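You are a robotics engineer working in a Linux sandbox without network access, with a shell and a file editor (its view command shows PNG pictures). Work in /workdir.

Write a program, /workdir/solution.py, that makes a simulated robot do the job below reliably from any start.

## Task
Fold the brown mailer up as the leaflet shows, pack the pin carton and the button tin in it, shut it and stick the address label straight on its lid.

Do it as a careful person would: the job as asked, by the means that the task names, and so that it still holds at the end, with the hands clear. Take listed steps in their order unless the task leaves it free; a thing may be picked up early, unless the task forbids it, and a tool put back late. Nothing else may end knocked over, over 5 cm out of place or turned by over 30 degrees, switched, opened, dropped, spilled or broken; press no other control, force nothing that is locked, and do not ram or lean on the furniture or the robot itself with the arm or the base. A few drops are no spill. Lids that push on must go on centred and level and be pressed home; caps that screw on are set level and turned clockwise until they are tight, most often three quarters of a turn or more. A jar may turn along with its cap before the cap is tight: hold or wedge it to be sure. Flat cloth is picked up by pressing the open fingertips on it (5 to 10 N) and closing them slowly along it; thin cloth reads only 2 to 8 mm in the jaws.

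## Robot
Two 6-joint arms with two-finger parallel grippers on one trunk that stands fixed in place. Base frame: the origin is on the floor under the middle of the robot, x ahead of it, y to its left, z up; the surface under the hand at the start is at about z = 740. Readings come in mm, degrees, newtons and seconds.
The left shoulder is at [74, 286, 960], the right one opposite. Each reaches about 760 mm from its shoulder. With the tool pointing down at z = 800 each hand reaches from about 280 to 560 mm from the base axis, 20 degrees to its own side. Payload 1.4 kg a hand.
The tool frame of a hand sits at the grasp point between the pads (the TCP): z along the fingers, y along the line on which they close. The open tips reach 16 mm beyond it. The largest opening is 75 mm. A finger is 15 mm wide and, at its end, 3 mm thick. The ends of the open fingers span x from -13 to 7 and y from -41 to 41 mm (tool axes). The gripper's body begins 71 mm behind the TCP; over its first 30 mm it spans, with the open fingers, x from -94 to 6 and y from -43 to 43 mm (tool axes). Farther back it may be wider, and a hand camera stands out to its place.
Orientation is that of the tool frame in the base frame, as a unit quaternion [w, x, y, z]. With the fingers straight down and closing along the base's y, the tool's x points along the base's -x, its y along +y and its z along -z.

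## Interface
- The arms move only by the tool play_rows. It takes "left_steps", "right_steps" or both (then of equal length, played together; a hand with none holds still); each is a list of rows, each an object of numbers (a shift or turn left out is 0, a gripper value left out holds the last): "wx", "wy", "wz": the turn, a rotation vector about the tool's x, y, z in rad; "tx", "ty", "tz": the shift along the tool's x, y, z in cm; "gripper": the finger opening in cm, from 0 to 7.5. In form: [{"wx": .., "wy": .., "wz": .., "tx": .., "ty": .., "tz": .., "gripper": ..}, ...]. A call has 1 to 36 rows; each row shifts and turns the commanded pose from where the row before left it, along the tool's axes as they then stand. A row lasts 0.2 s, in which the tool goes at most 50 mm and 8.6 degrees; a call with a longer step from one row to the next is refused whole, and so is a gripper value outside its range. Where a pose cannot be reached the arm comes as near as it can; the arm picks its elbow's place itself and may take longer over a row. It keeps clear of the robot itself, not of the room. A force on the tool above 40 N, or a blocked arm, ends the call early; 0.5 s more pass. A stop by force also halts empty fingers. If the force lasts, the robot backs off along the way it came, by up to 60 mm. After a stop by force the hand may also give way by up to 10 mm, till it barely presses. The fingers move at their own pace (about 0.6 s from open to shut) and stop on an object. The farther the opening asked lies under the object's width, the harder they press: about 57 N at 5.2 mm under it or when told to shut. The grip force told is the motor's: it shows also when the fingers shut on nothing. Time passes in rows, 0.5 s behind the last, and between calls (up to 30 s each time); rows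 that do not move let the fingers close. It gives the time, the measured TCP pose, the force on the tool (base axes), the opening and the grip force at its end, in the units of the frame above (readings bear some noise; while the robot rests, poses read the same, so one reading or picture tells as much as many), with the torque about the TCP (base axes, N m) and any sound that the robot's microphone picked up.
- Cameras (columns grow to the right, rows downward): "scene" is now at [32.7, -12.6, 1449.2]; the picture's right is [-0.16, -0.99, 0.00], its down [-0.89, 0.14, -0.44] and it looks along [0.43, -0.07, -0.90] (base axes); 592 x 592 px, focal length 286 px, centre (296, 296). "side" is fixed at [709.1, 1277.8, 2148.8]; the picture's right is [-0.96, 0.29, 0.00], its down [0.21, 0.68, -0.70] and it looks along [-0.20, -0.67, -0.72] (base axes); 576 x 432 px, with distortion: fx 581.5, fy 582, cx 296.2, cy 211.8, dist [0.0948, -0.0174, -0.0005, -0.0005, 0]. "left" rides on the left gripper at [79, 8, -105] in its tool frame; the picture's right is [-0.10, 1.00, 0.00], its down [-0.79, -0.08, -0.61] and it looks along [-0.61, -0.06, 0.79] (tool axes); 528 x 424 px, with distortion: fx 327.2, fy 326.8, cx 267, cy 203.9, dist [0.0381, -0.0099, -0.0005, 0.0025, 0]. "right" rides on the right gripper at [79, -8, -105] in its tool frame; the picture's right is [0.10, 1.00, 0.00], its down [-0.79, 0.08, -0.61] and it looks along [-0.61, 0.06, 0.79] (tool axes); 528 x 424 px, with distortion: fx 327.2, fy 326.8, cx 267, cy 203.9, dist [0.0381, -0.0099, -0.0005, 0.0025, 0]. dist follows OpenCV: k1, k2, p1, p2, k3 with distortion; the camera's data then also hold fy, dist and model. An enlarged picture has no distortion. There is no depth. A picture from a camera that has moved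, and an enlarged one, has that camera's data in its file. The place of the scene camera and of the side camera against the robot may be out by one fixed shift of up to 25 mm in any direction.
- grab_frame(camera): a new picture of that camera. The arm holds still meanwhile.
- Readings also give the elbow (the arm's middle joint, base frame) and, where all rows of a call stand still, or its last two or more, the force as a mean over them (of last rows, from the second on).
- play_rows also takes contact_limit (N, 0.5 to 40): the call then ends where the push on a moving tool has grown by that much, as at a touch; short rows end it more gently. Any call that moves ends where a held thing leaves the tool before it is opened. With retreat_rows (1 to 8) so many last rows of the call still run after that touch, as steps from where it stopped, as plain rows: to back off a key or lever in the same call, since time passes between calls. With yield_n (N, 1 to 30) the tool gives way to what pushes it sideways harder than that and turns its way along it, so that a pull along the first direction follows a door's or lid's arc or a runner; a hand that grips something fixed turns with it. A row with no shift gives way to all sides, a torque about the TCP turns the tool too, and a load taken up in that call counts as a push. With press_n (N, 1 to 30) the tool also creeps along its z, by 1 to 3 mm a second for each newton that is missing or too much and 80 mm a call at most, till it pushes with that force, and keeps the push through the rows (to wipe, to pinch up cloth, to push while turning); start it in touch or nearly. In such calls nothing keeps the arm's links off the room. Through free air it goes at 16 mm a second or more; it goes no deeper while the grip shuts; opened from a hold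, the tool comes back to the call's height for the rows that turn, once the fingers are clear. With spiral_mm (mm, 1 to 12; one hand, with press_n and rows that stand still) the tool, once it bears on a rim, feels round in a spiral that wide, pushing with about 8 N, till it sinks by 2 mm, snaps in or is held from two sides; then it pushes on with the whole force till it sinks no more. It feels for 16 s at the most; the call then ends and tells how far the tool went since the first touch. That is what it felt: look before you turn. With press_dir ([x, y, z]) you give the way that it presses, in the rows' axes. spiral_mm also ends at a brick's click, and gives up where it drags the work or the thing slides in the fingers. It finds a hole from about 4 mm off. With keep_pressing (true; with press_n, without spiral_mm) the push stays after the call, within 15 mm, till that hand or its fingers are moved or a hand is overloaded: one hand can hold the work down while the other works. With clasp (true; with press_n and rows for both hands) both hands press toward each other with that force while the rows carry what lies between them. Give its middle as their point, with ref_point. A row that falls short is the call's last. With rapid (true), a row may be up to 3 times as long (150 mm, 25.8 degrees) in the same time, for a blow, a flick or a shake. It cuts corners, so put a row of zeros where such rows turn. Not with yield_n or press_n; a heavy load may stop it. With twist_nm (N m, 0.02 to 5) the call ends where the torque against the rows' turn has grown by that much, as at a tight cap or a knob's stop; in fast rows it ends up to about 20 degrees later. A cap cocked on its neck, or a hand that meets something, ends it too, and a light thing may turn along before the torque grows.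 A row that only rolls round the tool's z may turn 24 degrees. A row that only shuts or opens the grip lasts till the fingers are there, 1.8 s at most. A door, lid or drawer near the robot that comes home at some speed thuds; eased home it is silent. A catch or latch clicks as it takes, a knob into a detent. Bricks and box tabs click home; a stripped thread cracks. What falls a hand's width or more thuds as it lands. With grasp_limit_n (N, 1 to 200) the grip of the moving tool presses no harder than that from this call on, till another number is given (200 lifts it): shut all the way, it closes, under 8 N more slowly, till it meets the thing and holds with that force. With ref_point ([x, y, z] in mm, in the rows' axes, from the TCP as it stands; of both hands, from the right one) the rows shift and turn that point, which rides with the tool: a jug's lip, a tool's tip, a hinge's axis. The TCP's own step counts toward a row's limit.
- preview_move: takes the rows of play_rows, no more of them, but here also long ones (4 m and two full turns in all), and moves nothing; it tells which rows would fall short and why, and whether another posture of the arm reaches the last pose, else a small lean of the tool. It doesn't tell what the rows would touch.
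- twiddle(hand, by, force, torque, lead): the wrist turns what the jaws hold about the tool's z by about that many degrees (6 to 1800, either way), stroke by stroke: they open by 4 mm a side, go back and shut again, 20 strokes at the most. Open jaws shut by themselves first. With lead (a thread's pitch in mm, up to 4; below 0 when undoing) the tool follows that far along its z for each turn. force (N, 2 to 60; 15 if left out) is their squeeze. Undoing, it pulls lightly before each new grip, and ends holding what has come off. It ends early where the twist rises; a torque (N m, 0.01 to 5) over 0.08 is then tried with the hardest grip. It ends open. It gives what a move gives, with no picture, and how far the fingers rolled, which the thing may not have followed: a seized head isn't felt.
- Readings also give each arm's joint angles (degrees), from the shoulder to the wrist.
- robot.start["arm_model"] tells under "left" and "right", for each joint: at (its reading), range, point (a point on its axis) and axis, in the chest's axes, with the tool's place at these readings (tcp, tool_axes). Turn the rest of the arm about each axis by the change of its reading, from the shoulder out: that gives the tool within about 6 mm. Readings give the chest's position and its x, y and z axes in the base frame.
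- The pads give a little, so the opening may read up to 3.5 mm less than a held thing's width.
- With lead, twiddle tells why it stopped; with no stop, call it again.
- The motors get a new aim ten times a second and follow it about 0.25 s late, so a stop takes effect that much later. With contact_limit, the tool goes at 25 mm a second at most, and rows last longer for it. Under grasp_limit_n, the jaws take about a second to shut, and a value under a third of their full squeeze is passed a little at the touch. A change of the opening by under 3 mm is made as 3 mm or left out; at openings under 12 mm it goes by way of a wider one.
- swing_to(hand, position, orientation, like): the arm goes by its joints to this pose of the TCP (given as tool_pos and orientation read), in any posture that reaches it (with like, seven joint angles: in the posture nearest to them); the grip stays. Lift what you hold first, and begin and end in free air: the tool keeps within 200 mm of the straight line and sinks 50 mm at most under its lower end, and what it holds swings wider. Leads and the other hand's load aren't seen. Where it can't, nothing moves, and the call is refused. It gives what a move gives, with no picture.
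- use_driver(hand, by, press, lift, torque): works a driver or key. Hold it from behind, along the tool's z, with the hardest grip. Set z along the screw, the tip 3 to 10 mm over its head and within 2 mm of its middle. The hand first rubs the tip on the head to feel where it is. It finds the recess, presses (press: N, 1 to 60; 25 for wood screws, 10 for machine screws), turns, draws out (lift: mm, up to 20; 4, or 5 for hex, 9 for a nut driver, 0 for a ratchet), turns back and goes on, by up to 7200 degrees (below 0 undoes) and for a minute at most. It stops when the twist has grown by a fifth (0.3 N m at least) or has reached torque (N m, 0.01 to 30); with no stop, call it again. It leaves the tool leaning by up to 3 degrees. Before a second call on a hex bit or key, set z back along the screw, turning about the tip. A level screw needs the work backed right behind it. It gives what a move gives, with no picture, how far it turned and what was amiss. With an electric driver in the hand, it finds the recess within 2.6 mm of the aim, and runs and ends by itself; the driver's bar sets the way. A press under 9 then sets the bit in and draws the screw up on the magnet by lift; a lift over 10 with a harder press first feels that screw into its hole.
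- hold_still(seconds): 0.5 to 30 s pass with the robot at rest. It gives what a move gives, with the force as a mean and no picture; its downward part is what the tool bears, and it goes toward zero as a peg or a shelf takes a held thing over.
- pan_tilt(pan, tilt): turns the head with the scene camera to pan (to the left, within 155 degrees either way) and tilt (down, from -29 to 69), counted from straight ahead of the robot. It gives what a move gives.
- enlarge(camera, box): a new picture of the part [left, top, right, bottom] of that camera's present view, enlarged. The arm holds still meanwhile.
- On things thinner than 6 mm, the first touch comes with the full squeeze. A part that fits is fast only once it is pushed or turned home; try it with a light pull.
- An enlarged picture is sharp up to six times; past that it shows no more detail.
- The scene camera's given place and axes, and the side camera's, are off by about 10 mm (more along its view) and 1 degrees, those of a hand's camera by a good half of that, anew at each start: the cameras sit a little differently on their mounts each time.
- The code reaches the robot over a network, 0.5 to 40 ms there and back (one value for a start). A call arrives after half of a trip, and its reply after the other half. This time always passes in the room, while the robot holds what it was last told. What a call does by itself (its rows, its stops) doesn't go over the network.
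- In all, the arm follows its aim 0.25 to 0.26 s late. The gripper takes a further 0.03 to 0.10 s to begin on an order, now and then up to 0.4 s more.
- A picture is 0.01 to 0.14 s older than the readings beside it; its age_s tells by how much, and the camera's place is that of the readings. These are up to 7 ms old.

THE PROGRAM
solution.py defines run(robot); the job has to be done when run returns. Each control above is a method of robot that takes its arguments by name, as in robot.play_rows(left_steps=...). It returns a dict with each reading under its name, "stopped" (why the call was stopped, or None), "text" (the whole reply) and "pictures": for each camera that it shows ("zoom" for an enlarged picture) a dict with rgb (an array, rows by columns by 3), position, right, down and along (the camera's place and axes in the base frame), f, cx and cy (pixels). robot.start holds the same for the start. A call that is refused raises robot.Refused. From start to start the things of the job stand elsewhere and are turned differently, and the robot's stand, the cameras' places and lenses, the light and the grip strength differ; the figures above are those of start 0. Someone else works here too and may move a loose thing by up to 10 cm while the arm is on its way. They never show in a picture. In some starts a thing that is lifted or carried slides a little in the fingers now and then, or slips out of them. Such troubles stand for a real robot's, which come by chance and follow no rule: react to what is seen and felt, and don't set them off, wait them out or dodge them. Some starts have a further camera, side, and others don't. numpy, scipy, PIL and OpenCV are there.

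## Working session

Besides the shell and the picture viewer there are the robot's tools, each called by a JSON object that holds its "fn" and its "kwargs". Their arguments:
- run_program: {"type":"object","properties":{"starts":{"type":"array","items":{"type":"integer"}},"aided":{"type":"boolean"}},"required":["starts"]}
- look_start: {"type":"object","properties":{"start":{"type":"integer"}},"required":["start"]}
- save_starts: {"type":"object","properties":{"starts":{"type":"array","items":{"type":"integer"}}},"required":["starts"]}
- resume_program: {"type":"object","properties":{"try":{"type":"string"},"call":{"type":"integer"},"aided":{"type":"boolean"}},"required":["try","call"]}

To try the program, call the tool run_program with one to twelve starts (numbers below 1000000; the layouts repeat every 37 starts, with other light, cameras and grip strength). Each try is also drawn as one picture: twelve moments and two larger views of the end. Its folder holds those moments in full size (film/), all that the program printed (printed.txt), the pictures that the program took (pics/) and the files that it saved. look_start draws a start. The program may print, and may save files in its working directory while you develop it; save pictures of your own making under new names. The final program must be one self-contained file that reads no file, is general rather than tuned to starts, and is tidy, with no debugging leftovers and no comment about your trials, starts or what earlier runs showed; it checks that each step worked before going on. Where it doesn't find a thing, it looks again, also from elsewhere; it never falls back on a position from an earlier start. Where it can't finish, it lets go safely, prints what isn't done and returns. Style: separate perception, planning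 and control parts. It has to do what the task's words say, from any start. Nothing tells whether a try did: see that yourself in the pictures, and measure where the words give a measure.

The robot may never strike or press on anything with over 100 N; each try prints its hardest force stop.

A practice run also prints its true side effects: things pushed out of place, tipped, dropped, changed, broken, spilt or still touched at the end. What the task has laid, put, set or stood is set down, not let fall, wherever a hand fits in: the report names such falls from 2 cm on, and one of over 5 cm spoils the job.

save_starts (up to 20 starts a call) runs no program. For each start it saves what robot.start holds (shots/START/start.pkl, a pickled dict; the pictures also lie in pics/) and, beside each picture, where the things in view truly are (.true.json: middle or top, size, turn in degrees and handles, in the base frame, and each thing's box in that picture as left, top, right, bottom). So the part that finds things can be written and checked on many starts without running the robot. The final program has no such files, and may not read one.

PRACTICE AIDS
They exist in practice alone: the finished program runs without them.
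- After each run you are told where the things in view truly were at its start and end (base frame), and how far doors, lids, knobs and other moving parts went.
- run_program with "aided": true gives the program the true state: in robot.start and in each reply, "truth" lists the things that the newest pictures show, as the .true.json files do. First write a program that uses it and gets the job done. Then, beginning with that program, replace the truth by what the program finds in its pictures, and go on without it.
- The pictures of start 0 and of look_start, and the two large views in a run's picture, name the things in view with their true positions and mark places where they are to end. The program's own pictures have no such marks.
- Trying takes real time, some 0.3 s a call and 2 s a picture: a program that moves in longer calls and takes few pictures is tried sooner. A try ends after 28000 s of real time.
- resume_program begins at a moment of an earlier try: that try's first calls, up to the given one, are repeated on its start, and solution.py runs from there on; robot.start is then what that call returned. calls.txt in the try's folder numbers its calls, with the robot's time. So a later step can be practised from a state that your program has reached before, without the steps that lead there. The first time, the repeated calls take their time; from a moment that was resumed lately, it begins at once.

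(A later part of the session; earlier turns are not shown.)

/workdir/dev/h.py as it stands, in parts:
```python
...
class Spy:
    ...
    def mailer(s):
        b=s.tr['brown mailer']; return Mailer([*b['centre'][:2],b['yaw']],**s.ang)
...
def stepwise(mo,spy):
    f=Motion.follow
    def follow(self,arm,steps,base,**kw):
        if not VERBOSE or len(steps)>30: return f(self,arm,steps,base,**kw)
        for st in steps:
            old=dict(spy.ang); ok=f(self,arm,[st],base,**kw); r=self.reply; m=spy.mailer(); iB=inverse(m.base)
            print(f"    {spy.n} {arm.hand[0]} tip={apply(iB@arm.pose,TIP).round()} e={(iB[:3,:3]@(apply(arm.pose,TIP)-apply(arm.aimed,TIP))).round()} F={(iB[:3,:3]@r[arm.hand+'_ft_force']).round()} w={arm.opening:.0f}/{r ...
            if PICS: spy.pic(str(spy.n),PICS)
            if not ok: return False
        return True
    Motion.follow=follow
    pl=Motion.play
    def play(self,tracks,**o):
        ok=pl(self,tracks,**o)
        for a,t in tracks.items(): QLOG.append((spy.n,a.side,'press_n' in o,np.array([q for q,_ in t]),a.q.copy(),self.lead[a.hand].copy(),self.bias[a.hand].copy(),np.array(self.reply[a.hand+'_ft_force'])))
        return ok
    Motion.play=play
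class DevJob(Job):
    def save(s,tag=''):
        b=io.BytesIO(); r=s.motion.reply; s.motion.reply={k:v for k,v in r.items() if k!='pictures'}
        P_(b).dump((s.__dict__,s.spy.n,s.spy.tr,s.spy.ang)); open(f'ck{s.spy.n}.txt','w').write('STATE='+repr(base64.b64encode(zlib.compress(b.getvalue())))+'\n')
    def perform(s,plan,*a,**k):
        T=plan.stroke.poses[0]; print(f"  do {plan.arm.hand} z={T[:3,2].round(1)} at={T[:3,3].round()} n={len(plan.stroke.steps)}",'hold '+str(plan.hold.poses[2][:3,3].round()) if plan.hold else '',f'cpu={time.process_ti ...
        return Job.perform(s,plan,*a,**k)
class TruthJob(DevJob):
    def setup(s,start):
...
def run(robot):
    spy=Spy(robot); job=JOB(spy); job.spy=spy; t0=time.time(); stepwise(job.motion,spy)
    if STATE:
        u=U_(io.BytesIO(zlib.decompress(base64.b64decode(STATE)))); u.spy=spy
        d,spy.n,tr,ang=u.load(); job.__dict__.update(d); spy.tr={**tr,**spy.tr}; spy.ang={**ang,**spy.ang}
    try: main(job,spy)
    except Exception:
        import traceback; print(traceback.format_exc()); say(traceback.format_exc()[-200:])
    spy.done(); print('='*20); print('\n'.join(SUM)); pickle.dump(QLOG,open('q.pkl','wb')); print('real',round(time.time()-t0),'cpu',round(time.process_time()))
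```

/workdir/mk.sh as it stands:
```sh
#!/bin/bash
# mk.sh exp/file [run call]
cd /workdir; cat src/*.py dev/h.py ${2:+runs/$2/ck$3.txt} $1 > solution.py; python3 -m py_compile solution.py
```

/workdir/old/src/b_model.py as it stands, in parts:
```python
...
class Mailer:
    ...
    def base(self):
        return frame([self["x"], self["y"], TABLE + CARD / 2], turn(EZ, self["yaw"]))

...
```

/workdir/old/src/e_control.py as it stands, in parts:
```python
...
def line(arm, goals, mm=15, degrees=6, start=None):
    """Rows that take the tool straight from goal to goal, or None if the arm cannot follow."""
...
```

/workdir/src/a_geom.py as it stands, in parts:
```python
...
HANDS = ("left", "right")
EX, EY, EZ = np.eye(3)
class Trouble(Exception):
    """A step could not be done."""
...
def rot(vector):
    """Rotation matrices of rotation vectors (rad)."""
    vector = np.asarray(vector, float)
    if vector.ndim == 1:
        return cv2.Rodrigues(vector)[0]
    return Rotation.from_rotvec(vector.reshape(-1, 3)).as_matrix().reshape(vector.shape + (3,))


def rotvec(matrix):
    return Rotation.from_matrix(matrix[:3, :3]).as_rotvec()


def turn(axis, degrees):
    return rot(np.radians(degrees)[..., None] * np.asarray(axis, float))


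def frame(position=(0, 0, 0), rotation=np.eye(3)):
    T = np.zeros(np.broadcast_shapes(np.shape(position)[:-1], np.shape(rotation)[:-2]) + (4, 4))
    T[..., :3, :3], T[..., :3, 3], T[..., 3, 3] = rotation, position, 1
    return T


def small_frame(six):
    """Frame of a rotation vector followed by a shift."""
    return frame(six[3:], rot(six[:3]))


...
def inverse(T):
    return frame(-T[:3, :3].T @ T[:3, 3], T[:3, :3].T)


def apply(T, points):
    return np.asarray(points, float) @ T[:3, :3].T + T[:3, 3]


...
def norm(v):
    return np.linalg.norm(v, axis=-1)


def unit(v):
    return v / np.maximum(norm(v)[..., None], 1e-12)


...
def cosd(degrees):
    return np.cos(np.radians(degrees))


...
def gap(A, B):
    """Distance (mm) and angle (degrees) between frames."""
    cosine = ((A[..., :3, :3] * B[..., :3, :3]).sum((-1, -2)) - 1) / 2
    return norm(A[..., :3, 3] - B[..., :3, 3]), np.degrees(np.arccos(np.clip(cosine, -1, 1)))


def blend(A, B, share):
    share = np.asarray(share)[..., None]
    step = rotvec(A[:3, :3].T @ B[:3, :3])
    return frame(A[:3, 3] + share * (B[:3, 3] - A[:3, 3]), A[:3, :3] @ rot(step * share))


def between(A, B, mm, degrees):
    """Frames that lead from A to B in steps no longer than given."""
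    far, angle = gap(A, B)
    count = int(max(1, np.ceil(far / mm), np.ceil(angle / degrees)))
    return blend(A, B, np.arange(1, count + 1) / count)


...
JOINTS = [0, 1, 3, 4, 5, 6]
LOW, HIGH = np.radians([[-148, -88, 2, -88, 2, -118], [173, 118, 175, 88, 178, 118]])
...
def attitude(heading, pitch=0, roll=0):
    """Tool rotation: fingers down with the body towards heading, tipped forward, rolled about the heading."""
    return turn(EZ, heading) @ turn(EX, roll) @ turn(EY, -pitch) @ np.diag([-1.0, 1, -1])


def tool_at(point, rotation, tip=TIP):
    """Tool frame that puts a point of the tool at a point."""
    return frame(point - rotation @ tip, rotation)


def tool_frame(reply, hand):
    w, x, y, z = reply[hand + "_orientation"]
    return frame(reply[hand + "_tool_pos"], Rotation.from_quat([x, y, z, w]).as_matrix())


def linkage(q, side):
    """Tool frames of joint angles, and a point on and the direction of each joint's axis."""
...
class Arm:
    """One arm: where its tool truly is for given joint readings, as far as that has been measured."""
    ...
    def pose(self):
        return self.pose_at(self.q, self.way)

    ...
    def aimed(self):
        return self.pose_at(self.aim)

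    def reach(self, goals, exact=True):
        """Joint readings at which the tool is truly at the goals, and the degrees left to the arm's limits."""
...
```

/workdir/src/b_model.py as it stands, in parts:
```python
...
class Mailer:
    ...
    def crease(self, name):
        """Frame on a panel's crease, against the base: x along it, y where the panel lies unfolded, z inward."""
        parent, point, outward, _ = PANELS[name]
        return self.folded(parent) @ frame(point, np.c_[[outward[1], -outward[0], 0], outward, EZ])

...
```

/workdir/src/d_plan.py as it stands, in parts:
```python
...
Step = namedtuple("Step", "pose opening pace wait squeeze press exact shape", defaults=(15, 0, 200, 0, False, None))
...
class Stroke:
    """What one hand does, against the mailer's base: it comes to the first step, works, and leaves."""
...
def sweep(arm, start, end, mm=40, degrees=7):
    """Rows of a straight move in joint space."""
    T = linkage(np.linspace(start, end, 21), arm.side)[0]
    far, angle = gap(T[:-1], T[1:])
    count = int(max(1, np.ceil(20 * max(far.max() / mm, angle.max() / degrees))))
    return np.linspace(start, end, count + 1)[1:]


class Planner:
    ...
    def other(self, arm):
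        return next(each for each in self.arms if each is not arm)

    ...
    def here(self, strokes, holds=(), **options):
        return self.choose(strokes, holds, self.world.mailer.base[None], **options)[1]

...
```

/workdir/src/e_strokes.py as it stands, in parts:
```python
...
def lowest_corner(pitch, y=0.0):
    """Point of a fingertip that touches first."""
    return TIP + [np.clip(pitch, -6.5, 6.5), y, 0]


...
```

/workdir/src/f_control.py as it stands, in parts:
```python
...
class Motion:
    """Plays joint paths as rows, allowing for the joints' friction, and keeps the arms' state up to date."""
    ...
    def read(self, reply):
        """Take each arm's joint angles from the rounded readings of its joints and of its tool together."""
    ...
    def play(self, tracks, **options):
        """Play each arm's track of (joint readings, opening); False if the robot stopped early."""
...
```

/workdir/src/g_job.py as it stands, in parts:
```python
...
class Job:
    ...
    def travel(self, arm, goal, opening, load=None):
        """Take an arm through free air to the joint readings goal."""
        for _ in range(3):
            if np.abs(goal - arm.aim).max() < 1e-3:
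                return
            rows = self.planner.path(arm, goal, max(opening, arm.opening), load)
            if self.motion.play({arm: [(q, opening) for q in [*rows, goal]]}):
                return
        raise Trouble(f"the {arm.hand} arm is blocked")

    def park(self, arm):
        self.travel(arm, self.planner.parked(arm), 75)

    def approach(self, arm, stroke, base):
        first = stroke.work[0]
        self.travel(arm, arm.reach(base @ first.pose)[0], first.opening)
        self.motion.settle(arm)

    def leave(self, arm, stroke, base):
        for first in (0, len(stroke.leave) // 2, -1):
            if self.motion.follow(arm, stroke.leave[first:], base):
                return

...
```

```bash
cd /workdir && cat > /tmp/c.py <<'E'
exec(open('/workdir/dev/lib.py').read())
np.set_printoptions(precision=2)
def load(q,side):
    T, points, axes = linkage(q, side); W=Arm.WEIGHTS
    hand = (T @ [-40, 0, -90, 1])[..., None, :3]
    centres = np.concatenate([(points[..., 1:4, :] + points[..., 2:5, :]) / 2, points[..., 5:, :], hand], -2)
    levers = W @ centres - W.sum(1)[:, None] * points
    return levers[..., 0] * axes[..., 1] - levers[..., 1] * axes[..., 0]
img=np.full((3*220,6*200,3),255,np.uint8)
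for r,st in enumerate((28,1,9)):
    L=pickle.load(open(f'runs/031_start{st}/q.pkl','rb'))
    for side in (1,-1):
        l=[x for x in L if x[1]==side]
        cmd=np.degrees([x[3][-1]+x[5]+x[6] for x in l]); q=np.degrees([x[4] for x in l]); ld=load(np.radians(q),side)
        dq=np.diff(q,axis=0); e=(cmd-q)[1:]; ld=ld[1:]
        print(st,side)
        for j in range(6):
            m=abs(dq[:,j])>.5
            A=np.c_[np.sign(dq[m,j]),np.sign(dq[m,j])*abs(ld[m,j]),np.ones(m.sum()),ld[m,j]]; c=np.linalg.lstsq(A,e[m,j],rcond=None)[0]
            A2=A[:,[0,2]]; c2=np.linalg.lstsq(A2,e[m,j],rcond=None)[0]
            print('  ',j,c,(A@c-e[m,j]).std().round(3),'|',c2,(A2@c2-e[m,j]).std().round(3),'load',ld[:,j].mean().round(2),ld[:,j].std().round(2))
            for a,b in zip(dq[:,j],e[:,j]): cv2.circle(img,(int(j*200+100+20*np.arcsinh(a*2)),int(r*220+110-b*80)),2,(255,0,0) if side>0 else (0,0,255),-1)
            cv2.line(img,(j*200,r*220+110),(j*200+200,r*220+110),(0,0,0)); cv2.line(img,(j*200+100,r*220+30),(j*200+100,r*220+190),(0,0,0))
cv2.imwrite('/tmp/m.png',img)
E
python3 /tmp/c.py
```

```text
28 1
   0 [0.13 0.   0.07 0.  ] 0.178 | [0.13 0.07] 0.178 load 0.0 0.0
   1 [ 0.03  0.03  0.21 -0.04] 0.233 | [0.21 0.02] 0.255 load 5.95 2.24
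   2 [ 0.47 -0.05 -1.67  0.3 ] 0.228 | [ 0.22 -0.01] 0.244 load 5.56 0.28
   3 [ 0.46  0.33  0.24 -0.53] 0.491 | [ 0.71 -0.11] 0.527 load 0.58 0.32
   4 [ 0.68  0.61  0.02 -0.01] 0.286 | [0.79 0.02] 0.295 load -0.01 0.21
   5 [ 0.83 -4.09  0.09 -3.68] 0.313 | [0.79 0.09] 0.315 load 0.0 0.01
28 -1
   0 [0.13 0.   0.03 0.  ] 0.16 | [0.13 0.03] 0.16 load 0.0 0.0
   1 [ 0.16  0.02  0.26 -0.06] 0.214 | [ 0.27 -0.04] 0.255 load 4.89 2.03
   2 [ 0.27 -0.01  2.48 -0.4 ] 0.333 | [0.2  0.19] 0.352 load 5.72 0.29
   3 [ 0.59  0.14 -0.13 -0.23] 0.428 | [ 0.71 -0.31] 0.435 load 0.77 0.31
   4 [ 0.77 -0.24  0.04 -0.51] 0.274 | [0.76 0.01] 0.289 load 0.07 0.22
   5 [  0.93 -17.42   0.06   2.41] 0.307 | [0.79 0.05] 0.317 load -0.0 0.01
1 1
   0 [ 0.11  0.   -0.02  0.  ] 0.12 | [ 0.11 -0.02] 0.12 load 0.0 0.0
   1 [ 0.05  0.03 -0.06 -0.01] 0.14 | [ 0.2  -0.09] 0.152 load 5.97 2.23
   2 [-0.53  0.12 -0.01  0.03] 0.166 | [0.15 0.15] 0.17 load 5.56 0.28
   3 [ 0.55  0.25  0.   -0.16] 0.458 | [ 0.72 -0.12] 0.466 load 0.58 0.32
   4 [ 0.57  0.84 -0.04 -0.26] 0.329 | [ 0.77 -0.04] 0.355 load -0.01 0.21
   5 [ 0.76  2.86 -0.04 -3.47] 0.27 | [ 0.78 -0.04] 0.272 load 0.0 0.01
1 -1
   0 [0.06 0.   0.03 0.  ] 0.148 | [0.06 0.03] 0.148 load 0.0 0.0
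   1 [ 0.11  0.02  0.05 -0.02] 0.202 | [ 0.19 -0.03] 0.208 load 4.89 2.02
   2 [-0.72  0.16  1.08 -0.19] 0.293 | [ 0.2  -0.03] 0.3 load 5.72 0.29
   3 [ 0.69  0.02  0.1  -0.11] 0.524 | [0.72 0.02] 0.525 load 0.77 0.31
   4 [ 0.68  0.07  0.   -0.13] 0.245 | [ 0.71 -0.01] 0.247 load 0.07 0.22
   5 [  0.94 -13.35   0.09  -0.14] 0.391 | [0.83 0.08] 0.395 load -0.0 0.01
9 1
   0 [ 0.09  0.   -0.08  0.  ] 0.098 | [ 0.09 -0.08] 0.098 load 0.0 0.0
   1 [0.12 0.02 0.03 0.  ] 0.143 | [0.21 0.05] 0.147 load 5.94 2.23
   2 [-0.15  0.06 -0.46  0.07] 0.188 | [ 0.21 -0.05] 0.189 load 5.56 0.28
   3 [ 0.5   0.38  0.19 -0.35] 0.485 | [ 0.76 -0.06] 0.511 load 0.58 0.32
   4 [ 0.67  0.75 -0.09  0.16] 0.319 | [ 0.8  -0.09] 0.326 load -0.01 0.21
   5 [ 0.71 -3.12 -0.02 -4.39] 0.294 | [ 0.68 -0.03] 0.297 load 0.0 0.01
9 -1
   0 [ 0.09  0.   -0.01  0.  ] 0.128 | [ 0.09 -0.01] 0.128 load 0.0 0.0
   1 [ 0.15  0.01 -0.01 -0.01] 0.19 | [ 0.2  -0.04] 0.192 load 4.89 2.02
   2 [-0.59  0.14  0.41 -0.07] 0.253 | [0.22 0.04] 0.257 load 5.72 0.28
   3 [ 0.53  0.16  0.04 -0.2 ] 0.501 | [ 0.67 -0.12] 0.507 load 0.77 0.31
   4 [ 0.75 -0.18  0.07 -0.3 ] 0.285 | [0.74 0.06] 0.289 load 0.07 0.22
   5 [ 0.81 -2.45  0.01 -3.16] 0.371 | [0.79 0.  ] 0.372 load -0.0 0.01
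```

View /tmp/m.png

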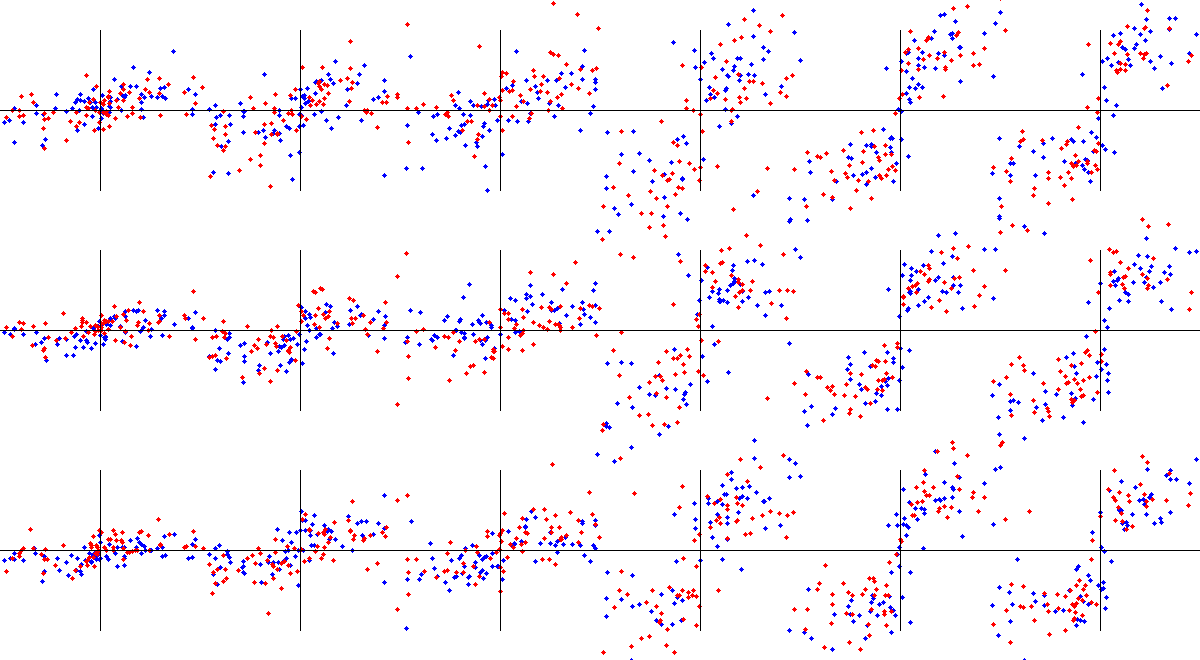

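```bash
cd /workdir && cat > /tmp/c.py <<'E'
exec(open('/workdir/dev/lib.py').read())
np.set_printoptions(precision=2)
img=np.full((4*160,6*210,3),255,np.uint8); r=0
for st in (28,1):
    L=pickle.load(open(f'runs/031_start{st}/q.pkl','rb'))
    for side in (1,-1):
        l=[x for x in L if x[1]==side]
        cmd=np.degrees([x[3][-1]+x[5]+x[6] for x in l]); q=np.degrees([x[4] for x in l])
        dq=np.diff(q,axis=0); e=(cmd-q)[1:]; q=q[1:]
        res=e-np.tanh(dq/.15)*[.1,.21,.2,.7,.76,.79]
        out=[]
        for j in range(6):
            best=min((np.linalg.lstsq(np.c_[np.sin(np.radians(q[:,j]*k)),np.cos(np.radians(q[:,j]*k)),np.ones(len(q))],res[:,j],rcond=None)[1][0],k) for k in np.arange(1,700,.25))
            out.append(f"{res[:,j].std():.2f}>{np.sqrt(best[0]/len(q)):.2f}@{best[1]} ac={np.corrcoef(res[1:,j],res[:-1,j])[0,1]:.1f}")
            for k,b in enumerate(res[:,j]): cv2.circle(img,(j*210+k*3,int(r*160+80-b*70)),2,(0,0,255) if (k+1)%5==0 else (255,0,0),-1)
            cv2.line(img,(j*210,r*160+80),(j*210+205,r*160+80),(0,0,0))
        print(out); r+=1
cv2.imwrite('/tmp/m.png',img)
E
python3 /tmp/c.py
```

```text
['0.17>0.16@5.75 ac=0.2', '0.25>0.23@3.75 ac=0.2', '0.28>0.25@1.0 ac=0.2', '0.54>0.49@140.5 ac=-0.0', '0.38>0.33@431.75 ac=-0.2', '0.42>0.38@132.25 ac=-0.2']
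['0.17>0.16@335.25 ac=0.3', '0.26>0.22@3.0 ac=0.4', '0.32>0.23@1.0 ac=0.5', '0.49>0.45@236.75 ac=-0.2', '0.27>0.25@5.0 ac=-0.0', '0.36>0.33@680.75 ac=0.0']
['0.12>0.10@387.75 ac=0.1', '0.17>0.16@60.5 ac=0.2', '0.18>0.17@262.75 ac=0.1', '0.50>0.45@87.0 ac=0.0', '0.39>0.37@266.5 ac=-0.1', '0.44>0.39@687.25 ac=-0.2']
['0.14>0.13@472.25 ac=-0.0', '0.20>0.18@504.75 ac=0.1', '0.28>0.25@325.5 ac=-0.2', '0.50>0.42@210.75 ac=-0.3', '0.24>0.22@228.0 ac=-0.1', '0.43>0.39@326.0 ac=0.0']
```

View /tmp/m.png

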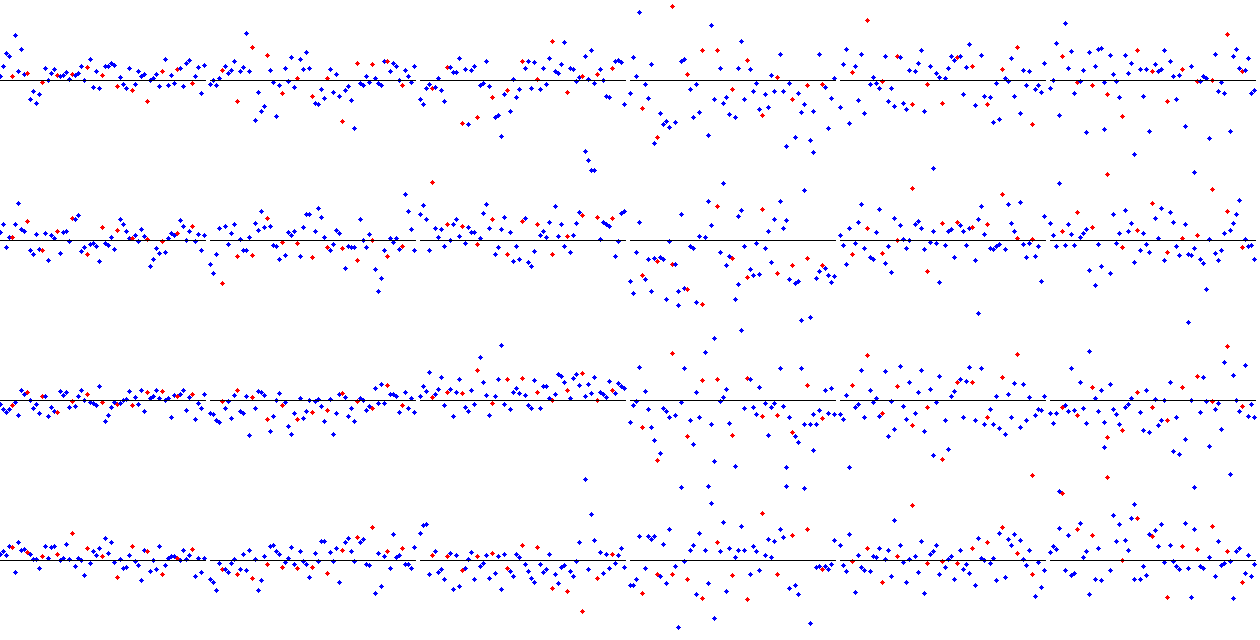

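```bash
cd /workdir && cat > exp/t2.py <<'E'
JOB=TruthJob
def main(j,spy):
    mo=j.motion; rng=np.random.default_rng(1)
    Motion.DRAG=np.radians([.1,.21,.2,.7,.7,.7])
    for k in range(70):
        tr={}
        for a in j.arms:
            while True:
                if k%5==0: T=tool_at(rng.uniform([300,170,900],[480,330,1000])*[1,a.side,1],attitude(rng.uniform(-60,20)*a.side,rng.uniform(0,45),rng.uniform(-30,30)))
                else: T=a.aimed@small_frame(rng.normal(0,1,6)*np.r_[[.01]*3,[3]*3]*[10,1,3,.4][k%5-1])
                q,sl=a.reach(T)
                if sl>5 and T[2,3]>870: break
            n=len(sweep(a,a.aim,q,13,4))+5; u=np.arange(1,n+1)/n; u=u**3*(10-15*u+6*u*u)
            tr[a]=[(a.aim+(q-a.aim)*x,None) for x in u]
        mo.play(tr)
        mo.play({a:[(a.aim,None)]*3 for a in j.arms})
E
./mk.sh exp/t2.py; head -c 600 runs/031_start28/calls.txt
```

```text
1 3.2 s play_rows
2 4.3 s play_rows
3 5.0 s play_rows
4 5.7 s play_rows
5 6.5 s play_rows
6 9.2 s play_rows
7 10.6 s play_rows
8 11.3 s play_rows
9 12.0 s play_rows
10 12.9 s play_rows
11 15.6 s play_rows
12 16.9 s play_rows
13 17.7 s play_rows
14 18.5 s play_rows
15 19.2 s play_rows
16 21.9 s play_rows
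17 23.2 s play_rows
18 24.0 s play_rows
19 24.7 s play_rows
20 25.4 s play_rows
21 27.3 s play_rows
22 28.6 s play_rows
23 29.3 s play_rows
24 30.1 s play_rows
25 30.8 s play_rows
26 33.5 s play_rows
27 34.6 s play_rows
28 35.3 s play_rows
29 36.0 s play_rows
30 36.8 s play_rows
31 40.5 s play_
```

{"fn": "run_program", "kwargs": {"starts": [28], "aided": true}}

```text
start 28: the program ran to its end; ended at 257 s after 140 calls; force stops 0; side effects: none; picture: runs/032_start28/film.png
truly, at the start (base frame, mm): brown mailer middle [403.0, -1.0, 741.0], turned -98.0 degrees; pin carton middle [676.0, 223.0, 748.0], turned -140.0 degrees; brown mailer inside top [406.0, -2.0, 743.0], turned -98.0 degrees; button tin middle [388.0, 336.0, 748.0], turned 18.0 degrees; address label middle [608.0, -337.0, 815.0], turned -78.0 degrees; brown mailer right front ear middle [307.0, -103.0, 741.0], turned to -0.0 degrees (shut 90.0, open 0.0); brown mailer left front ear middle [337.0, 122.0, 741.0], turned to -0.0 degrees (shut 90.0, open 0.0); brown mailer right outer wall middle [386.0, -123.0, 741.0], turned to -0.0 degrees (shut 90.0, open 0.0); brown mailer left wall top middle [423.0, 152.0, 741.0], turned to 0.0 degrees (shut 90.0, open 0.0); brown mailer left inner wall middle [427.0, 184.0, 741.0], turned to 0.0 degrees (shut 90.0, open 0.0); brown mailer left outer wall middle [419.0, 120.0, 741.0], turned to -0.0 degrees (shut 90.0, open 0.0); brown mailer right wall top middle [382.0, -155.0, 741.0], turned to 0.0 degrees (shut 90.0, open 0.0); brown mailer front wall middle [321.0, 10.0, 741.0], turned to -0.0 degrees (shut 90.0, open 0.0); brown mailer right inner wall middle [378.0, -186.0, 741.0], turned to 0.0 degrees (shut 90.0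, open 0.0); brown mailer right back ear middle [468.0, -125.0, 741.0], turned to 0.0 degrees (shut 90.0, open 0.0); brown mailer left back ear middle [498.0, 101.0, 741.0], turned to 0.0 degrees (shut 90.0, open 0.0)
truly, at the end (base frame, mm): brown mailer middle [403.0, -1.0, 741.0], turned -98.0 degrees; pin carton middle [676.0, 223.0, 748.0], turned -140.0 degrees; brown mailer inside top [406.0, -2.0, 743.0], turned -98.0 degrees; button tin middle [388.0, 336.0, 748.0], turned 18.0 degrees; address label middle [608.0, -337.0, 815.0], turned -78.0 degrees; brown mailer left front ear middle [337.0, 122.0, 741.0], turned to -0.0 degrees (shut 90.0, open 0.0); brown mailer left inner wall middle [427.0, 184.0, 741.0], turned to 0.0 degrees (shut 90.0, open 0.0); brown mailer right inner wall middle [378.0, -186.0, 741.0], turned to 0.0 degrees (shut 90.0, open 0.0); brown mailer left wall top middle [423.0, 152.0, 741.0], turned to 0.0 degrees (shut 90.0, open 0.0); brown mailer right wall top middle [382.0, -155.0, 741.0], turned to 0.0 degrees (shut 90.0, open 0.0); brown mailer left outer wall middle [419.0, 120.0, 741.0], turned to -0.0 degrees (shut 90.0, open 0.0); brown mailer right outer wall middle [386.0, -123.0, 741.0], turned to -0.0 degrees (shut 90.0, open 0.0); brown mailer right back ear middle [468.0, -125.0, 741.0], turned to 0.0 degrees (shut 90.0, open 0.0); brown mailer right front ear middle [307.0, -103.0, 741.0], turned to -0.0 degrees (shut 90.0, open 0.0); label feeder middle [648.0, -329.0, 777.0], turned -78.0 degrees; brown mailer front wall middle [321.0, 10.0, 741.0], turned to -0.0 degrees (shut 90.0, open 0.0)
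truly, parts that move: brown mailer right front ear turns from 90 (shut) to 0 (open) degrees: -0 at the start, -0 to -0 on the way, -0 at the end; brown mailer left front ear turns from 90 (shut) to 0 (open) degrees: -0 at the start, -0 to -0 on the way, -0 at the end; brown mailer right outer wall turns from 90 (shut) to 0 (open) degrees: -0 at the start, -0 to -0 on the way, -0 at the end; brown mailer left wall top turns from 90 (shut) to 0 (open) degrees: 0 at the start, 0 to 0 on the way, 0 at the end; brown mailer left inner wall turns from 90 (shut) to 0 (open) degrees: 0 at the start, 0 to 0 on the way, 0 at the end; brown mailer left outer wall turns from 90 (shut) to 0 (open) degrees: -0 at the start, -0 to -0 on the way, -0 at the end; brown mailer right wall top turns from 90 (shut) to 0 (open) degrees: 0 at the start, 0 to 0 on the way, 0 at the end; brown mailer front wall turns from 90 (shut) to 0 (open) degrees: -0 at the start, -0 to -0 on the way, -0 at the end
====================

real 155 cpu 1
```

```bash
cd /workdir && cat > /tmp/c.py <<'E'
exec(open('/workdir/dev/lib.py').read())
np.set_printoptions(precision=2)
L=pickle.load(open(f'runs/032_start28/q.pkl','rb'))
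img=np.full((2*220,6*200,3),255,np.uint8)
for side in (1,-1):
  for o in (0,1):
        l=[x for x in L if x[1]==side][o::2]
        aim=np.array([x[3][-1] for x in l]);cmd=np.degrees([x[3][-1]+x[5]+x[6] for x in l]); q=np.degrees([x[4] for x in l])
        dq=np.diff(q,axis=0); e=(cmd-q)[1:]
        err=q-np.degrees(aim); d=linkage(np.radians(q),side)[0][:,:3,3]-linkage(aim,side)[0][:,:3,3]
        print(side,o,err.mean(0),err.std(0),d.mean(0),d.std(0),np.mean(e*np.sign(dq),0))
        if o: print(np.corrcoef(err.T))
        for j in range(6):
            r=o
            for a,b in zip(dq[:,j],e[:,j]): cv2.circle(img,(int(j*200+100+20*np.arcsinh(a*2)),int(r*220+110-b*80)),2,(255,0,0) if side>0 else (0,0,255),-1)
            cv2.line(img,(j*200,r*220+110),(j*200+200,r*220+110),(0,0,0)); cv2.line(img,(j*200+100,r*220+30),(j*200+100,r*220+190),(0,0,0))
cv2.imwrite('/tmp/m.png',img)
E
python3 /tmp/c.py
```

```text
1 0 [-0.07 -0.04  0.23 -0.03 -0.04 -0.04] [0.12 0.2  0.29 0.33 0.23 0.24] [-0.93  0.41 -1.04] [1.32 0.85 1.16] [0.05 0.12 0.16 0.48 0.51 0.49]
1 1 [-0.07 -0.05  0.23 -0.02 -0.05 -0.04] [0.13 0.2  0.28 0.35 0.23 0.25] [-0.95  0.41 -1.01] [1.38 0.93 1.16] [0.05 0.12 0.16 0.44 0.48 0.48]
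[[ 1.    0.17  0.1  -0.09  0.31  0.33]
 [ 0.17  1.   -0.51 -0.05  0.23  0.16]
 [ 0.1  -0.51  1.   -0.4  -0.04 -0.09]
 [-0.09 -0.05 -0.4   1.   -0.03  0.04]
 [ 0.31  0.23 -0.04 -0.03  1.    0.19]
 [ 0.33  0.16 -0.09  0.04  0.19  1.  ]]
-1 0 [-0.09  0.08 -0.02  0.05 -0.05 -0.07] [0.17 0.18 0.24 0.35 0.21 0.26] [-0.07 -0.41 -0.39] [1.12 1.08 0.8 ] [0.04 0.22 0.15 0.44 0.57 0.5 ]
-1 1 [-0.08  0.09 -0.02  0.05 -0.04 -0.07] [0.17 0.19 0.26 0.37 0.23 0.27] [-0.07 -0.41 -0.39] [1.16 1.13 0.87] [0.02 0.21 0.13 0.4  0.49 0.48]
[[ 1.    0.32 -0.04 -0.02  0.32  0.54]
 [ 0.32  1.   -0.63  0.14  0.06  0.18]
 [-0.04 -0.63  1.   -0.56 -0.08  0.08]
 [-0.02  0.14 -0.56  1.    0.18 -0.19]
 [ 0.32  0.06 -0.08  0.18  1.    0.16]
 [ 0.54  0.18  0.08 -0.19  0.16  1.  ]]
```

View /tmp/m.png

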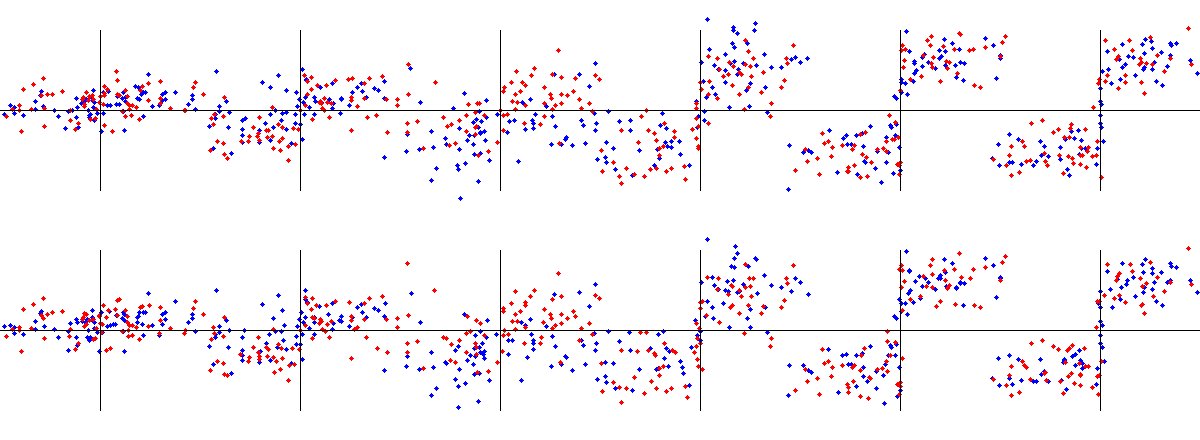

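```bash
cd /workdir && sed -n 20,200p old/exp/h.py | grep -n "def edge" -A28 | cut -c1-220; for f in e7 e8 e9; do echo "--- $f"; cut -c1-200 old/exp/$f.py | head -30; done; cut -c1-170 runs/021_start28/printed.txt | head -20
```

```text
--- e7
START=28
def main(d,L,R):
    I=np.eye(4)
    d.go(L,d.T([300,330,950],attitude(0),B=I),75)
    for a0,lim,pt,z0 in ((-2.5,5,0,-6),(-4,10,0,-6),(-4,10,25,-6),(-6,20,25,-8)):
        B=d.truth().base if pt or lim>5 else d.m.base
        print('---',a0,lim,pt)
        def T(a,z,w=60,Y=-52): return d.T([45,Y,z],turn(EX,-a)@attitude(180,pt),np.array([6,-w/2,16.]),B)
        d.go(R,T(a0,30,66,-49),66); d.ln(R,[T(a0,10,66,-49)]); d.mo.settle(R)
        d.ln(R,[T(a0,z0,66,-49)],3,tag='down')
        def ex(): print('    ',d.mo.reply['right_torque'],d.mo.reply['right_finger_force'],np.degrees(rotvec(inverse(R.aimed)@R.pose)).round(1),'outer',apply(inverse(d.m.base)@R.pose,[6,R.opening/2,16
        ex()
        d.ln(R,[T(a0,z0)],3,g=40,rest=10,tag='pinch',grasp_limit_n=lim);ex()
        for a in (0,3,8,20,35):
            d.ln(R,[T(a,z0)],4,tag=f'a{a}',rest=0); ex()
            if R.opening<50: break
        d.ln(R,[T(a,z0,75)],3,g=75,rest=2,tag='open')
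        d.ln(R,[T(0,40,75)],10,tag='back')
--- e8
START=28
def main(d,L,R):
    B=d.m.base
    def T(a,z,w,Y=-55,pt=10): return d.T([45,Y,z],turn(EX,-a)@attitude(180,pt),np.array([6,-w/2,16.]),B)
    def ex(tag):
        d.truth(); r=d.mo.reply
        print(tag,r['time_s'],d.seen.get('front'),'w',R.opening,r['right_finger_force'],'e',(B[:3,:3].T@(apply(R.pose,TIP)-apply(R.aimed,TIP))).round(1),r['right_ft_force'],r['right_torque'],d.b['cent
    d.go(R,T(-5,40,66),66); d.ln(R,[T(-5,8,66)]); d.mo.settle(R); ex('down')
    for w in (56,46,36,26,16,6,0):
        d.ln(R,[T(-5,8+(66-w)/5,w)],g=w,grasp_limit_n=200,rest=0); ex(f'w{w}')
    def P(a,r=22): return d.T([45,-54-r*np.cos(np.radians(a)),r*np.sin(np.radians(a))],turn(EX,90-a)@attitude(180,10),np.array([6,0,16.]),B)
    # turn the blank so that the roll is sideways
    for k in range(1,5):
        B=B@about(np.array([45,-54,0]),EZ,np.radians(15)); B=frame([8,-10,0])@B; d.ln(R,[P(90)],rest=0)
    ex('turned')
    for top in (90,105,120,135,150):
        d.ln(R,[P(top)],g=0); ex(f'to{top}')
        d.ln(R,[P(top-30)]); d.ln(R,[P(top-35,35)],g=40,rest=2); ex('   rel')
        if top in (90,150):
            for n in (10,40): d.mo.play({R:[]},rest=n); ex('   wait')
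        d.ln(R,[P(d.m['front'])],g=20); d.mo.play({R:[]},{R:0},rest=2)
    d.pic('x')
--- e9
START=28
def main(d,L,R):
    I=np.eye(4)
    d.go(L,d.T([260,450,980],attitude(0),B=I),75)
    for name,Lg,x0 in (('innerR',57.1,0),('back_earR',50.4,5)):
        def ex(tag):
            d.truth(); r=d.mo.reply
            print(tag,r['time_s'],{k:v for k,v in d.seen.items() if abs(v)>1},'w',R.opening,r['right_finger_force'],r['right_ft_force'],r['right_torque'][0],d.b['centre'],d.b['yaw'],r['stopped'] or ''
        def CC(): return d.truth().but(**{name:0}).crease(name)
        def T(a,z,w,y=-2): return d.T([x0,y,z],turn(EX,a)@attitude(180,25),np.array([6,w/2,16.]),C)
        def P(a,r=22): return d.T([x0,r*np.cos(np.radians(a)),r*np.sin(np.radians(a))],turn(EX,a-90)@attitude(180,25),np.array([6,0,16.]),C)
        try:
            for k in range(4):
                C=CC(); th=d.m[name]
                if th>40: break
                w=Lg*np.cos(np.radians(th))+2
                d.go(R,T(-2.7,60,w+8,-5),w+8); d.ln(R,[T(-2.7,10,w+8,-5)]); d.mo.settle(R)
                d.ln(R,[T(-2.7,-6,w+8,-5)],4,rest=0)
                d.ln(R,[T(-2.7,-6,w)],g=w-8,rest=0,grasp_limit_n=12); ex('grip')
                d.ln(R,[T(12,-6,w)],rest=0); ex(' 12')
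                d.ln(R,[T(30,-6,w),T(50,-6,w)],rest=0); ex(' 50')
                d.ln(R,[T(50,-2,w+10),T(30,8,w+20),T(10,50,w+20)],g=min(75,w+20),rest=1); ex(' rel')
            for top in (90,105,120,135,150):
                C=CC(); th=d.m[name]
                d.ln(R,[P(th,75)],g=30);d.ln(R,[P(th)]); d.mo.play({R:[]},{R:0},rest=1,grasp_limit_n=30)
                d.ln(R,[P(x) for x in np.linspace(th,top,5)]); ex(f'to{top}')
                d.ln(R,[P(top-15)]); ex('   -15'); d.ln(R,[P(top-30)]); ex('   -30'); d.ln(R,[P(top-35,35)],g=40,rest=2); ex('   rel')
                if top in (150,):
                    for n in (10,40): d.mo.play({R:[]},rest=n); ex('   wait')
            d.ln(R,[P(d.m[name],80)])
grip 11.5 {} w 63.4 8.3 [-7.2, -2.4, 30.5] 0.14 [403.0, -2.0, 742.0] -98.0  
 12 12.7 {} w 51.2 0.0 [-6.7, -0.3, 18.9] 0.43 [403.0, -2.0, 742.0] -98.0  
 50 14.7 {} w 51.2 0.0 [-1.3, -0.6, 4.7] 0.12 [402.0, -4.0, 742.0] -97.0  
 rel 17.2 {} w 74.9 0.1 [2.4, 1.1, -1.9] -0.03 [399.0, -8.0, 742.0] -97.0  
grip 24.9 {} w 62.4 7.4 [-10.2, -2.9, 30.5] -0.16 [399.0, -10.0, 742.0] -97.0  
 12 26.0 {} w 51.5 0.0 [-0.6, -0.3, 9.9] 0.14 [399.0, -11.0, 742.0] -97.0  
 50 27.9 {} w 50.5 0.0 [0.1, -2.0, 4.7] 0.04 [397.0, -12.0, 742.0] -98.0  
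 rel 30.5 {} w 74.6 0.1 [2.4, 1.9, -1.4] -0.05 [390.0, -17.0, 742.0] -100.0  
grip 38.1 {} w 65.0 8.0 [-10.8, -3.5, 31.5] -0.1 [389.0, -19.0, 742.0] -100.0  
 12 39.4 {} w 53.1 0.0 [-6.5, -0.7, 19.5] 0.49 [389.0, -19.0, 742.0] -100.0  
 50 41.3 {} w 49.8 0.1 [-0.1, -2.1, 4.8] 0.02 [388.0, -22.0, 742.0] -100.0  
 rel 43.9 {} w 74.9 0.1 [2.7, 2.9, -0.7] -0.02 [382.0, -26.0, 742.0] -101.0  
grip 52.3 {} w 63.4 3.7 [-4.9, -1.1, 20.4] 0.2 [382.0, -27.0, 742.0] -101.0 stopped in row 1 (right hand): the force on the tool passed its limit at 44 N (the readings ar
 12 53.9 {} w 64.4 0.0 [-8.6, -1.3, 30.8] 0.9 [382.0, -27.0, 742.0] -101.0  
 50 55.9 {} w 64.4 0.1 [-1.3, 3.5, 13.0] 0.33 [383.0, -34.0, 741.0] -101.0  
 rel 58.4 {} w 74.9 0.0 [1.5, 1.0, -2.0] -0.08 [386.0, -42.0, 742.0] -104.0  
unreach line
grip 69.1 {} w 54.5 12.2 [-9.3, -3.2, 21.9] 0.22 [386.0, -44.0, 742.0] -104.0  
 12 70.8 {'back_earR': 15.6} w 48.2 7.8 [-5.8, -1.8, 14.6] 0.32 [389.0, -42.0, 742.0] -104.0  
 50 72.8 {'back_earR': 54.0} w 43.6 4.4 [-3.0, -3.2, 6.2] 0.17 [387.0, -44.0, 742.0] -102.0  
```

```bash
cd /workdir && cat > src/f_control.py <<'E'


# =========================================================================== control: moving the arms

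def eased(count):
    """Where, counted in rows of full pace, a move of so many rows is after each row if it starts and ends softly."""
    speeds = np.r_[0.2, 0.55, np.ones(max(0, count - 1)), 0.6, 0.28, 0.08]
    return np.cumsum(speeds) / speeds.sum() * count


class Motion:
    """Plays joint paths as rows, allowing for the joints' friction, and keeps the arms' state up to date."""

    DRAG = np.radians([0.05, 0.18, 0.15, 0.48, 0.52, 0.5])
    STIFFNESS = 400e3  # N mm for each radian of the first three joints

    def __init__(self, robot):
        self.robot = robot
        self.arms = [Arm(robot.start, hand) for hand in HANDS]
        self.command = {hand: tool_frame(robot.start, hand) for hand in HANDS}
        self.asked = {arm.hand: arm.opening for arm in self.arms}
        self.lead = {hand: np.zeros(6) for hand in HANDS}
        self.pressing = dict.fromkeys(HANDS, False)
        self.reply = robot.start

    def read(self, reply):
        """Take each arm's joint angles from the rounded readings of its joints and of its tool together."""
        self.reply = reply
        for arm in self.arms:
            rough, told = np.radians(reply[arm.hand + "_joint angles"])[JOINTS], tool_frame(reply, arm.hand)
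            T, points, axes = linkage(rough, arm.side)
            J = np.vstack([np.cross(axes, T[:3, 3] - points).T / 80, axes.T, np.eye(6)])
            miss = np.r_[(told[:3, 3] - T[:3, 3]) / 80, rotvec(told[:3, :3] @ T[:3, :3].T), np.zeros(6)]
            q = rough + np.linalg.lstsq(J, miss, rcond=None)[0]
            arm.way = np.clip(arm.way + (q - arm.q) / np.radians(0.2), -1, 1)
            arm.q, arm.opening = q, reply[arm.hand + "_gripper_width"]

    def rebase(self, arm):
        """After a stop the robot's command lies where the tool is."""
        hand = arm.hand
        self.command[hand], self.lead[hand] = tool_frame(self.reply, hand), np.zeros(6)
        self.asked[hand], self.pressing[hand], arm.aim = None, False, arm.q.copy()

    def recover_command(self, arm):
        """Pressing shifts the robot's command; the joints' torque and the wrist's bend tell where to."""
        T, points, axes = linkage(arm.q, arm.side)
        force, torque = (np.array(self.reply[arm.hand + key]) for key in ("_ft_force", "_torque"))
        rotation = self.command[arm.hand][:3, :3]
        bend = -(np.cross(axes, T[:3, 3] - points) @ force + 1000 * axes @ torque) / self.STIFFNESS
        bend[3:] = np.linalg.lstsq(axes[3:].T, rotvec(rotation @ T[:3, :3].T) - bend[:3] @ axes[:3], rcond=0.05)[0]
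        self.command[arm.hand] = frame(linkage(arm.q + bend, arm.side)[0][:3, 3], rotation)

    def trim(self, arm, share):
        """Put a share of a free arm's miss down to the robot's command lying elsewhere than thought."""
        told, aimed = linkage(np.array([arm.q, arm.aim]), arm.side)[0]
        command, twist = self.command[arm.hand], rotvec(told @ inverse(aimed))
        self.command[arm.hand] = frame(command[:3, 3] + share * (told - aimed)[:3, 3],
                                       rot(share * twist / 2) @ command[:3, :3])

    def row(self, arm, q, opening):
        hand, limit = arm.hand, np.radians(0.3)
        self.lead[hand] = np.clip(self.lead[hand] + 2 * (q - arm.aim), -self.DRAG, self.DRAG)
        goal = linkage(np.clip(q + self.lead[hand], LOW + limit, HIGH - limit), arm.side)[0]
        far, angle = gap(self.command[hand], goal)
        goal = blend(self.command[hand], goal, 1 / max(1, far / 49, angle / 8.4))
        step = inverse(self.command[hand]) @ goal
        self.command[hand], arm.aim = goal, np.array(q)
        row = dict(zip(("wx", "wy", "wz", "tx", "ty", "tz"), map(float, np.r_[rotvec(step), step[:3, 3] / 10])))
        if opening is not None and opening != self.asked[hand]:
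            self.asked[hand] = opening
            row["gripper"] = float(np.clip(opening / 10, 0, 7.5))
        return row

    def play(self, arm, track, **options):
        """Play a track of (joint readings, opening); False if the robot stopped early."""
        if self.pressing[arm.hand] and "press_n" not in options:
            self.recover_command(arm)
        self.pressing[arm.hand] = "press_n" in options
        size = int(np.ceil(len(track) / np.ceil(len(track) / 36)))
        for first in range(0, len(track), size):
            rows = [self.row(arm, *row) for row in track[first:first + size]]
            self.read(self.robot.play_rows(**{arm.hand + "_steps": rows}, **options))
            if self.reply["stopped"] or "is now the measured" in self.reply["text"]:
                self.rebase(arm)
                return False
        return True

    def glide(self, arm, rows, openings, wait=0, **options):
        """Play rows of joint readings with a soft start and end; the fingers move by 4 mm or more at a time."""
        opening = arm.opening if self.asked[arm.hand] is None else self.asked[arm.hand]
        table = np.vstack([np.r_[arm.aim, opening], np.c_[rows, np.broadcast_to(openings, len(rows))]])
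        track, last = [], table[-1, -1]
        for *q, wanted in np.transpose([np.interp(eased(len(rows)), range(len(table)), column) for column in table.T]):
            if abs(wanted - opening) >= 4 or abs(wanted - last) < 0.01:
                opening = last if abs(wanted - last) < 4 else wanted
            track.append((q, opening))
        return self.play(arm, track + track[-1:] * round(wait / 0.2), **options)

    def settle(self, arm, within=0.9):
        """Correct the command of an arm that stands in free air until its tool is where it was sent."""
        for _ in range(3):
            far, angle = gap(arm.aimed, arm.pose)
            if far < within and angle < 0.8:
                return
            self.trim(arm, 0.9)
            self.lead[arm.hand] = np.clip(self.lead[arm.hand] + (arm.aim - arm.q) / 2, -self.DRAG, self.DRAG)
            self.play(arm, [(arm.aim, None)] * 2)

    def haul(self, arm, options):
        """Send a pressing hand beyond its aim until it has got there against the table's friction."""
        goal, q = arm.aimed, arm.aim
        for _ in range(4):
            shift = (goal - arm.pose)[:3, 3] * [1, 1, 0]
            twist = np.degrees(rotvec(goal @ inverse(arm.pose))[2])
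            beyond = frame(arm.aimed[:3, 3] + shift, turn(EZ, twist) @ arm.aimed[:3, :3])
            rows, slack = arm.reach(between(arm.aimed, beyond, 6, 3))
            if norm(shift) + 2 * abs(twist) < 5 or slack.min() < -3 or gap(beyond, goal)[0] > 45:
                break
            if not self.play(arm, [(row, None) for row in rows], **options):
                return
        self.play(arm, [(q, None)] * 3, **options)

    def follow(self, arm, steps, base):
        """Take a hand through steps that are given against base; False if the robot stopped early."""
        def manner(step):
            return step.squeeze, step.press, step.press and tuple(step.pose[2, :3].round(1))

        poses, openings = [arm.aimed], [arm.opening if self.asked[arm.hand] is None else self.asked[arm.hand]]
        for step, following in zip(steps, steps[1:] + [None]):
            part = between(poses[-1], base @ step.pose, step.pace, 6)
            poses += list(part)
            openings += list(np.linspace(openings[-1], step.opening, len(part) + 1)[1:])
            if following and manner(following) == manner(step) and not (step.wait or step.exact):
                continue
            rows, slack = arm.reach(np.array(poses[1:]))
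            if slack.min() < -3:
                raise Trouble(f"the {arm.hand} arm cannot reach")
            options = {"grasp_limit_n": step.squeeze}
            if step.press:
                options.update(press_n=step.press, press_dir=(-unit(poses[0][2, :3] + poses[-1][2, :3])).tolist())
            if not self.glide(arm, rows, openings[1:], step.wait, **options):
                return False
            if step.exact:
                self.haul(arm, options) if step.press else self.settle(arm)
            poses, openings = poses[-1:], openings[-1:]
        return True
E
python3 - <<'E'
p='src/g_job.py'; s=open(p).read()
s=s.replace('''            if self.motion.play({arm: [(q, opening) for q in [*rows, goal]]}):
                return
''','''            if self.motion.glide(arm, rows, opening):
                return self.motion.trim(arm, 0.7)
''')
s=s.replace('''first.opening)
        self.motion.settle(arm)
''','''first.opening)
''')
open(p,'w').write(s)
p='dev/h.py'; s=open(p).read()
a=s.index("    pl=Motion.play"); b=s.index("class DevJob")
s=s[:a]+s[b:]
s=s.replace("pickle.dump(QLOG,open('q.pkl','wb')); ","").replace("-285.","-320.")
open(p,'w').write(s)
E
cat > exp/t3.py <<'E'
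JOB=TruthJob
def main(j,spy):
    b=spy.tr['brown mailer']['centre'][0]; j.setup({403:28,483:1,393:9}[b]); mo=j.motion; rng=np.random.default_rng(int(b))
    for a in j.arms: j.park(a)
    for k in range(24):
        pitch=rng.choice([0,10,20]); r0=rng.choice([-2.3,-3.6]); press=int(rng.choice([5,8,12])); sq=int(rng.choice([5,9,14]))
        m=j.world.mailer=spy.mailer(); sts=[]
        for name,length in (('innerR',57.1),('innerL',57.1)):
          for heading in (0,180):
            C=m.crease(name); span,inner=length+2,-cosd(heading)/2
            def at(roll,z,opening,y=-2): return C@tool_at(np.array([0,y,z]),turn(EX,roll)@attitude(heading,pitch),lowest_corner(pitch,inner*opening))
            wide=span+8
            st=Stroke([Step(at(r0,40,wide,-5),wide),Step(at(r0,7,wide,-5),wide,exact=True),Step(at(r0,2,wide,-5),wide,3,.4,press=press),Step(at(r0,2,span),span-10,3,.4,sq,press),Step(at(8,2,span),span-10,3,0,sq,press),Step(at(20,2,span),span-10,5,0,sq,press),Step(at(0,2,span),span-10,15,0,sq,press)],[Step(at(0,40,wide),wide)],apply(C,[0,-3,0]),merit=rng.uniform(0,30)); st.name=name; st.inner=inner; sts.append(st)
        p=j.planner.here(sts)
        if not p: continue
        a,st=p.arm,p.stroke; B=m.base
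        j.park(j.planner.other(a)); j.approach(a,st,B); o=f"{a.hand[0]} p{pitch} r{r0} F{press} s{sq} a0={m[st.name]:.0f}:"
        for i,s in enumerate(st.work[1:]):
            mo.follow(a,[s],B); T=inverse(spy.mailer().base@m.crease(st.name))@a.pose; r=mo.reply
            if i in(1,2): o+=f" {apply(T,lowest_corner(pitch,st.inner*a.opening))[1:].round(1)}{apply(T,lowest_corner(pitch,-st.inner*a.opening))[1:].round(1)} F{r[a.hand+'_ft_force'][2]:.0f}"
            if i in(2,3,4): o+=f" w{a.opening:.0f}/{r[a.hand+'_finger_force']:.0f} <{spy.ang[st.name]:.0f}>"
        print(re.sub(' +',' ',o)); j.leave(a,st,B)
E
./mk.sh exp/t3.py
```

```text
(no output)
```

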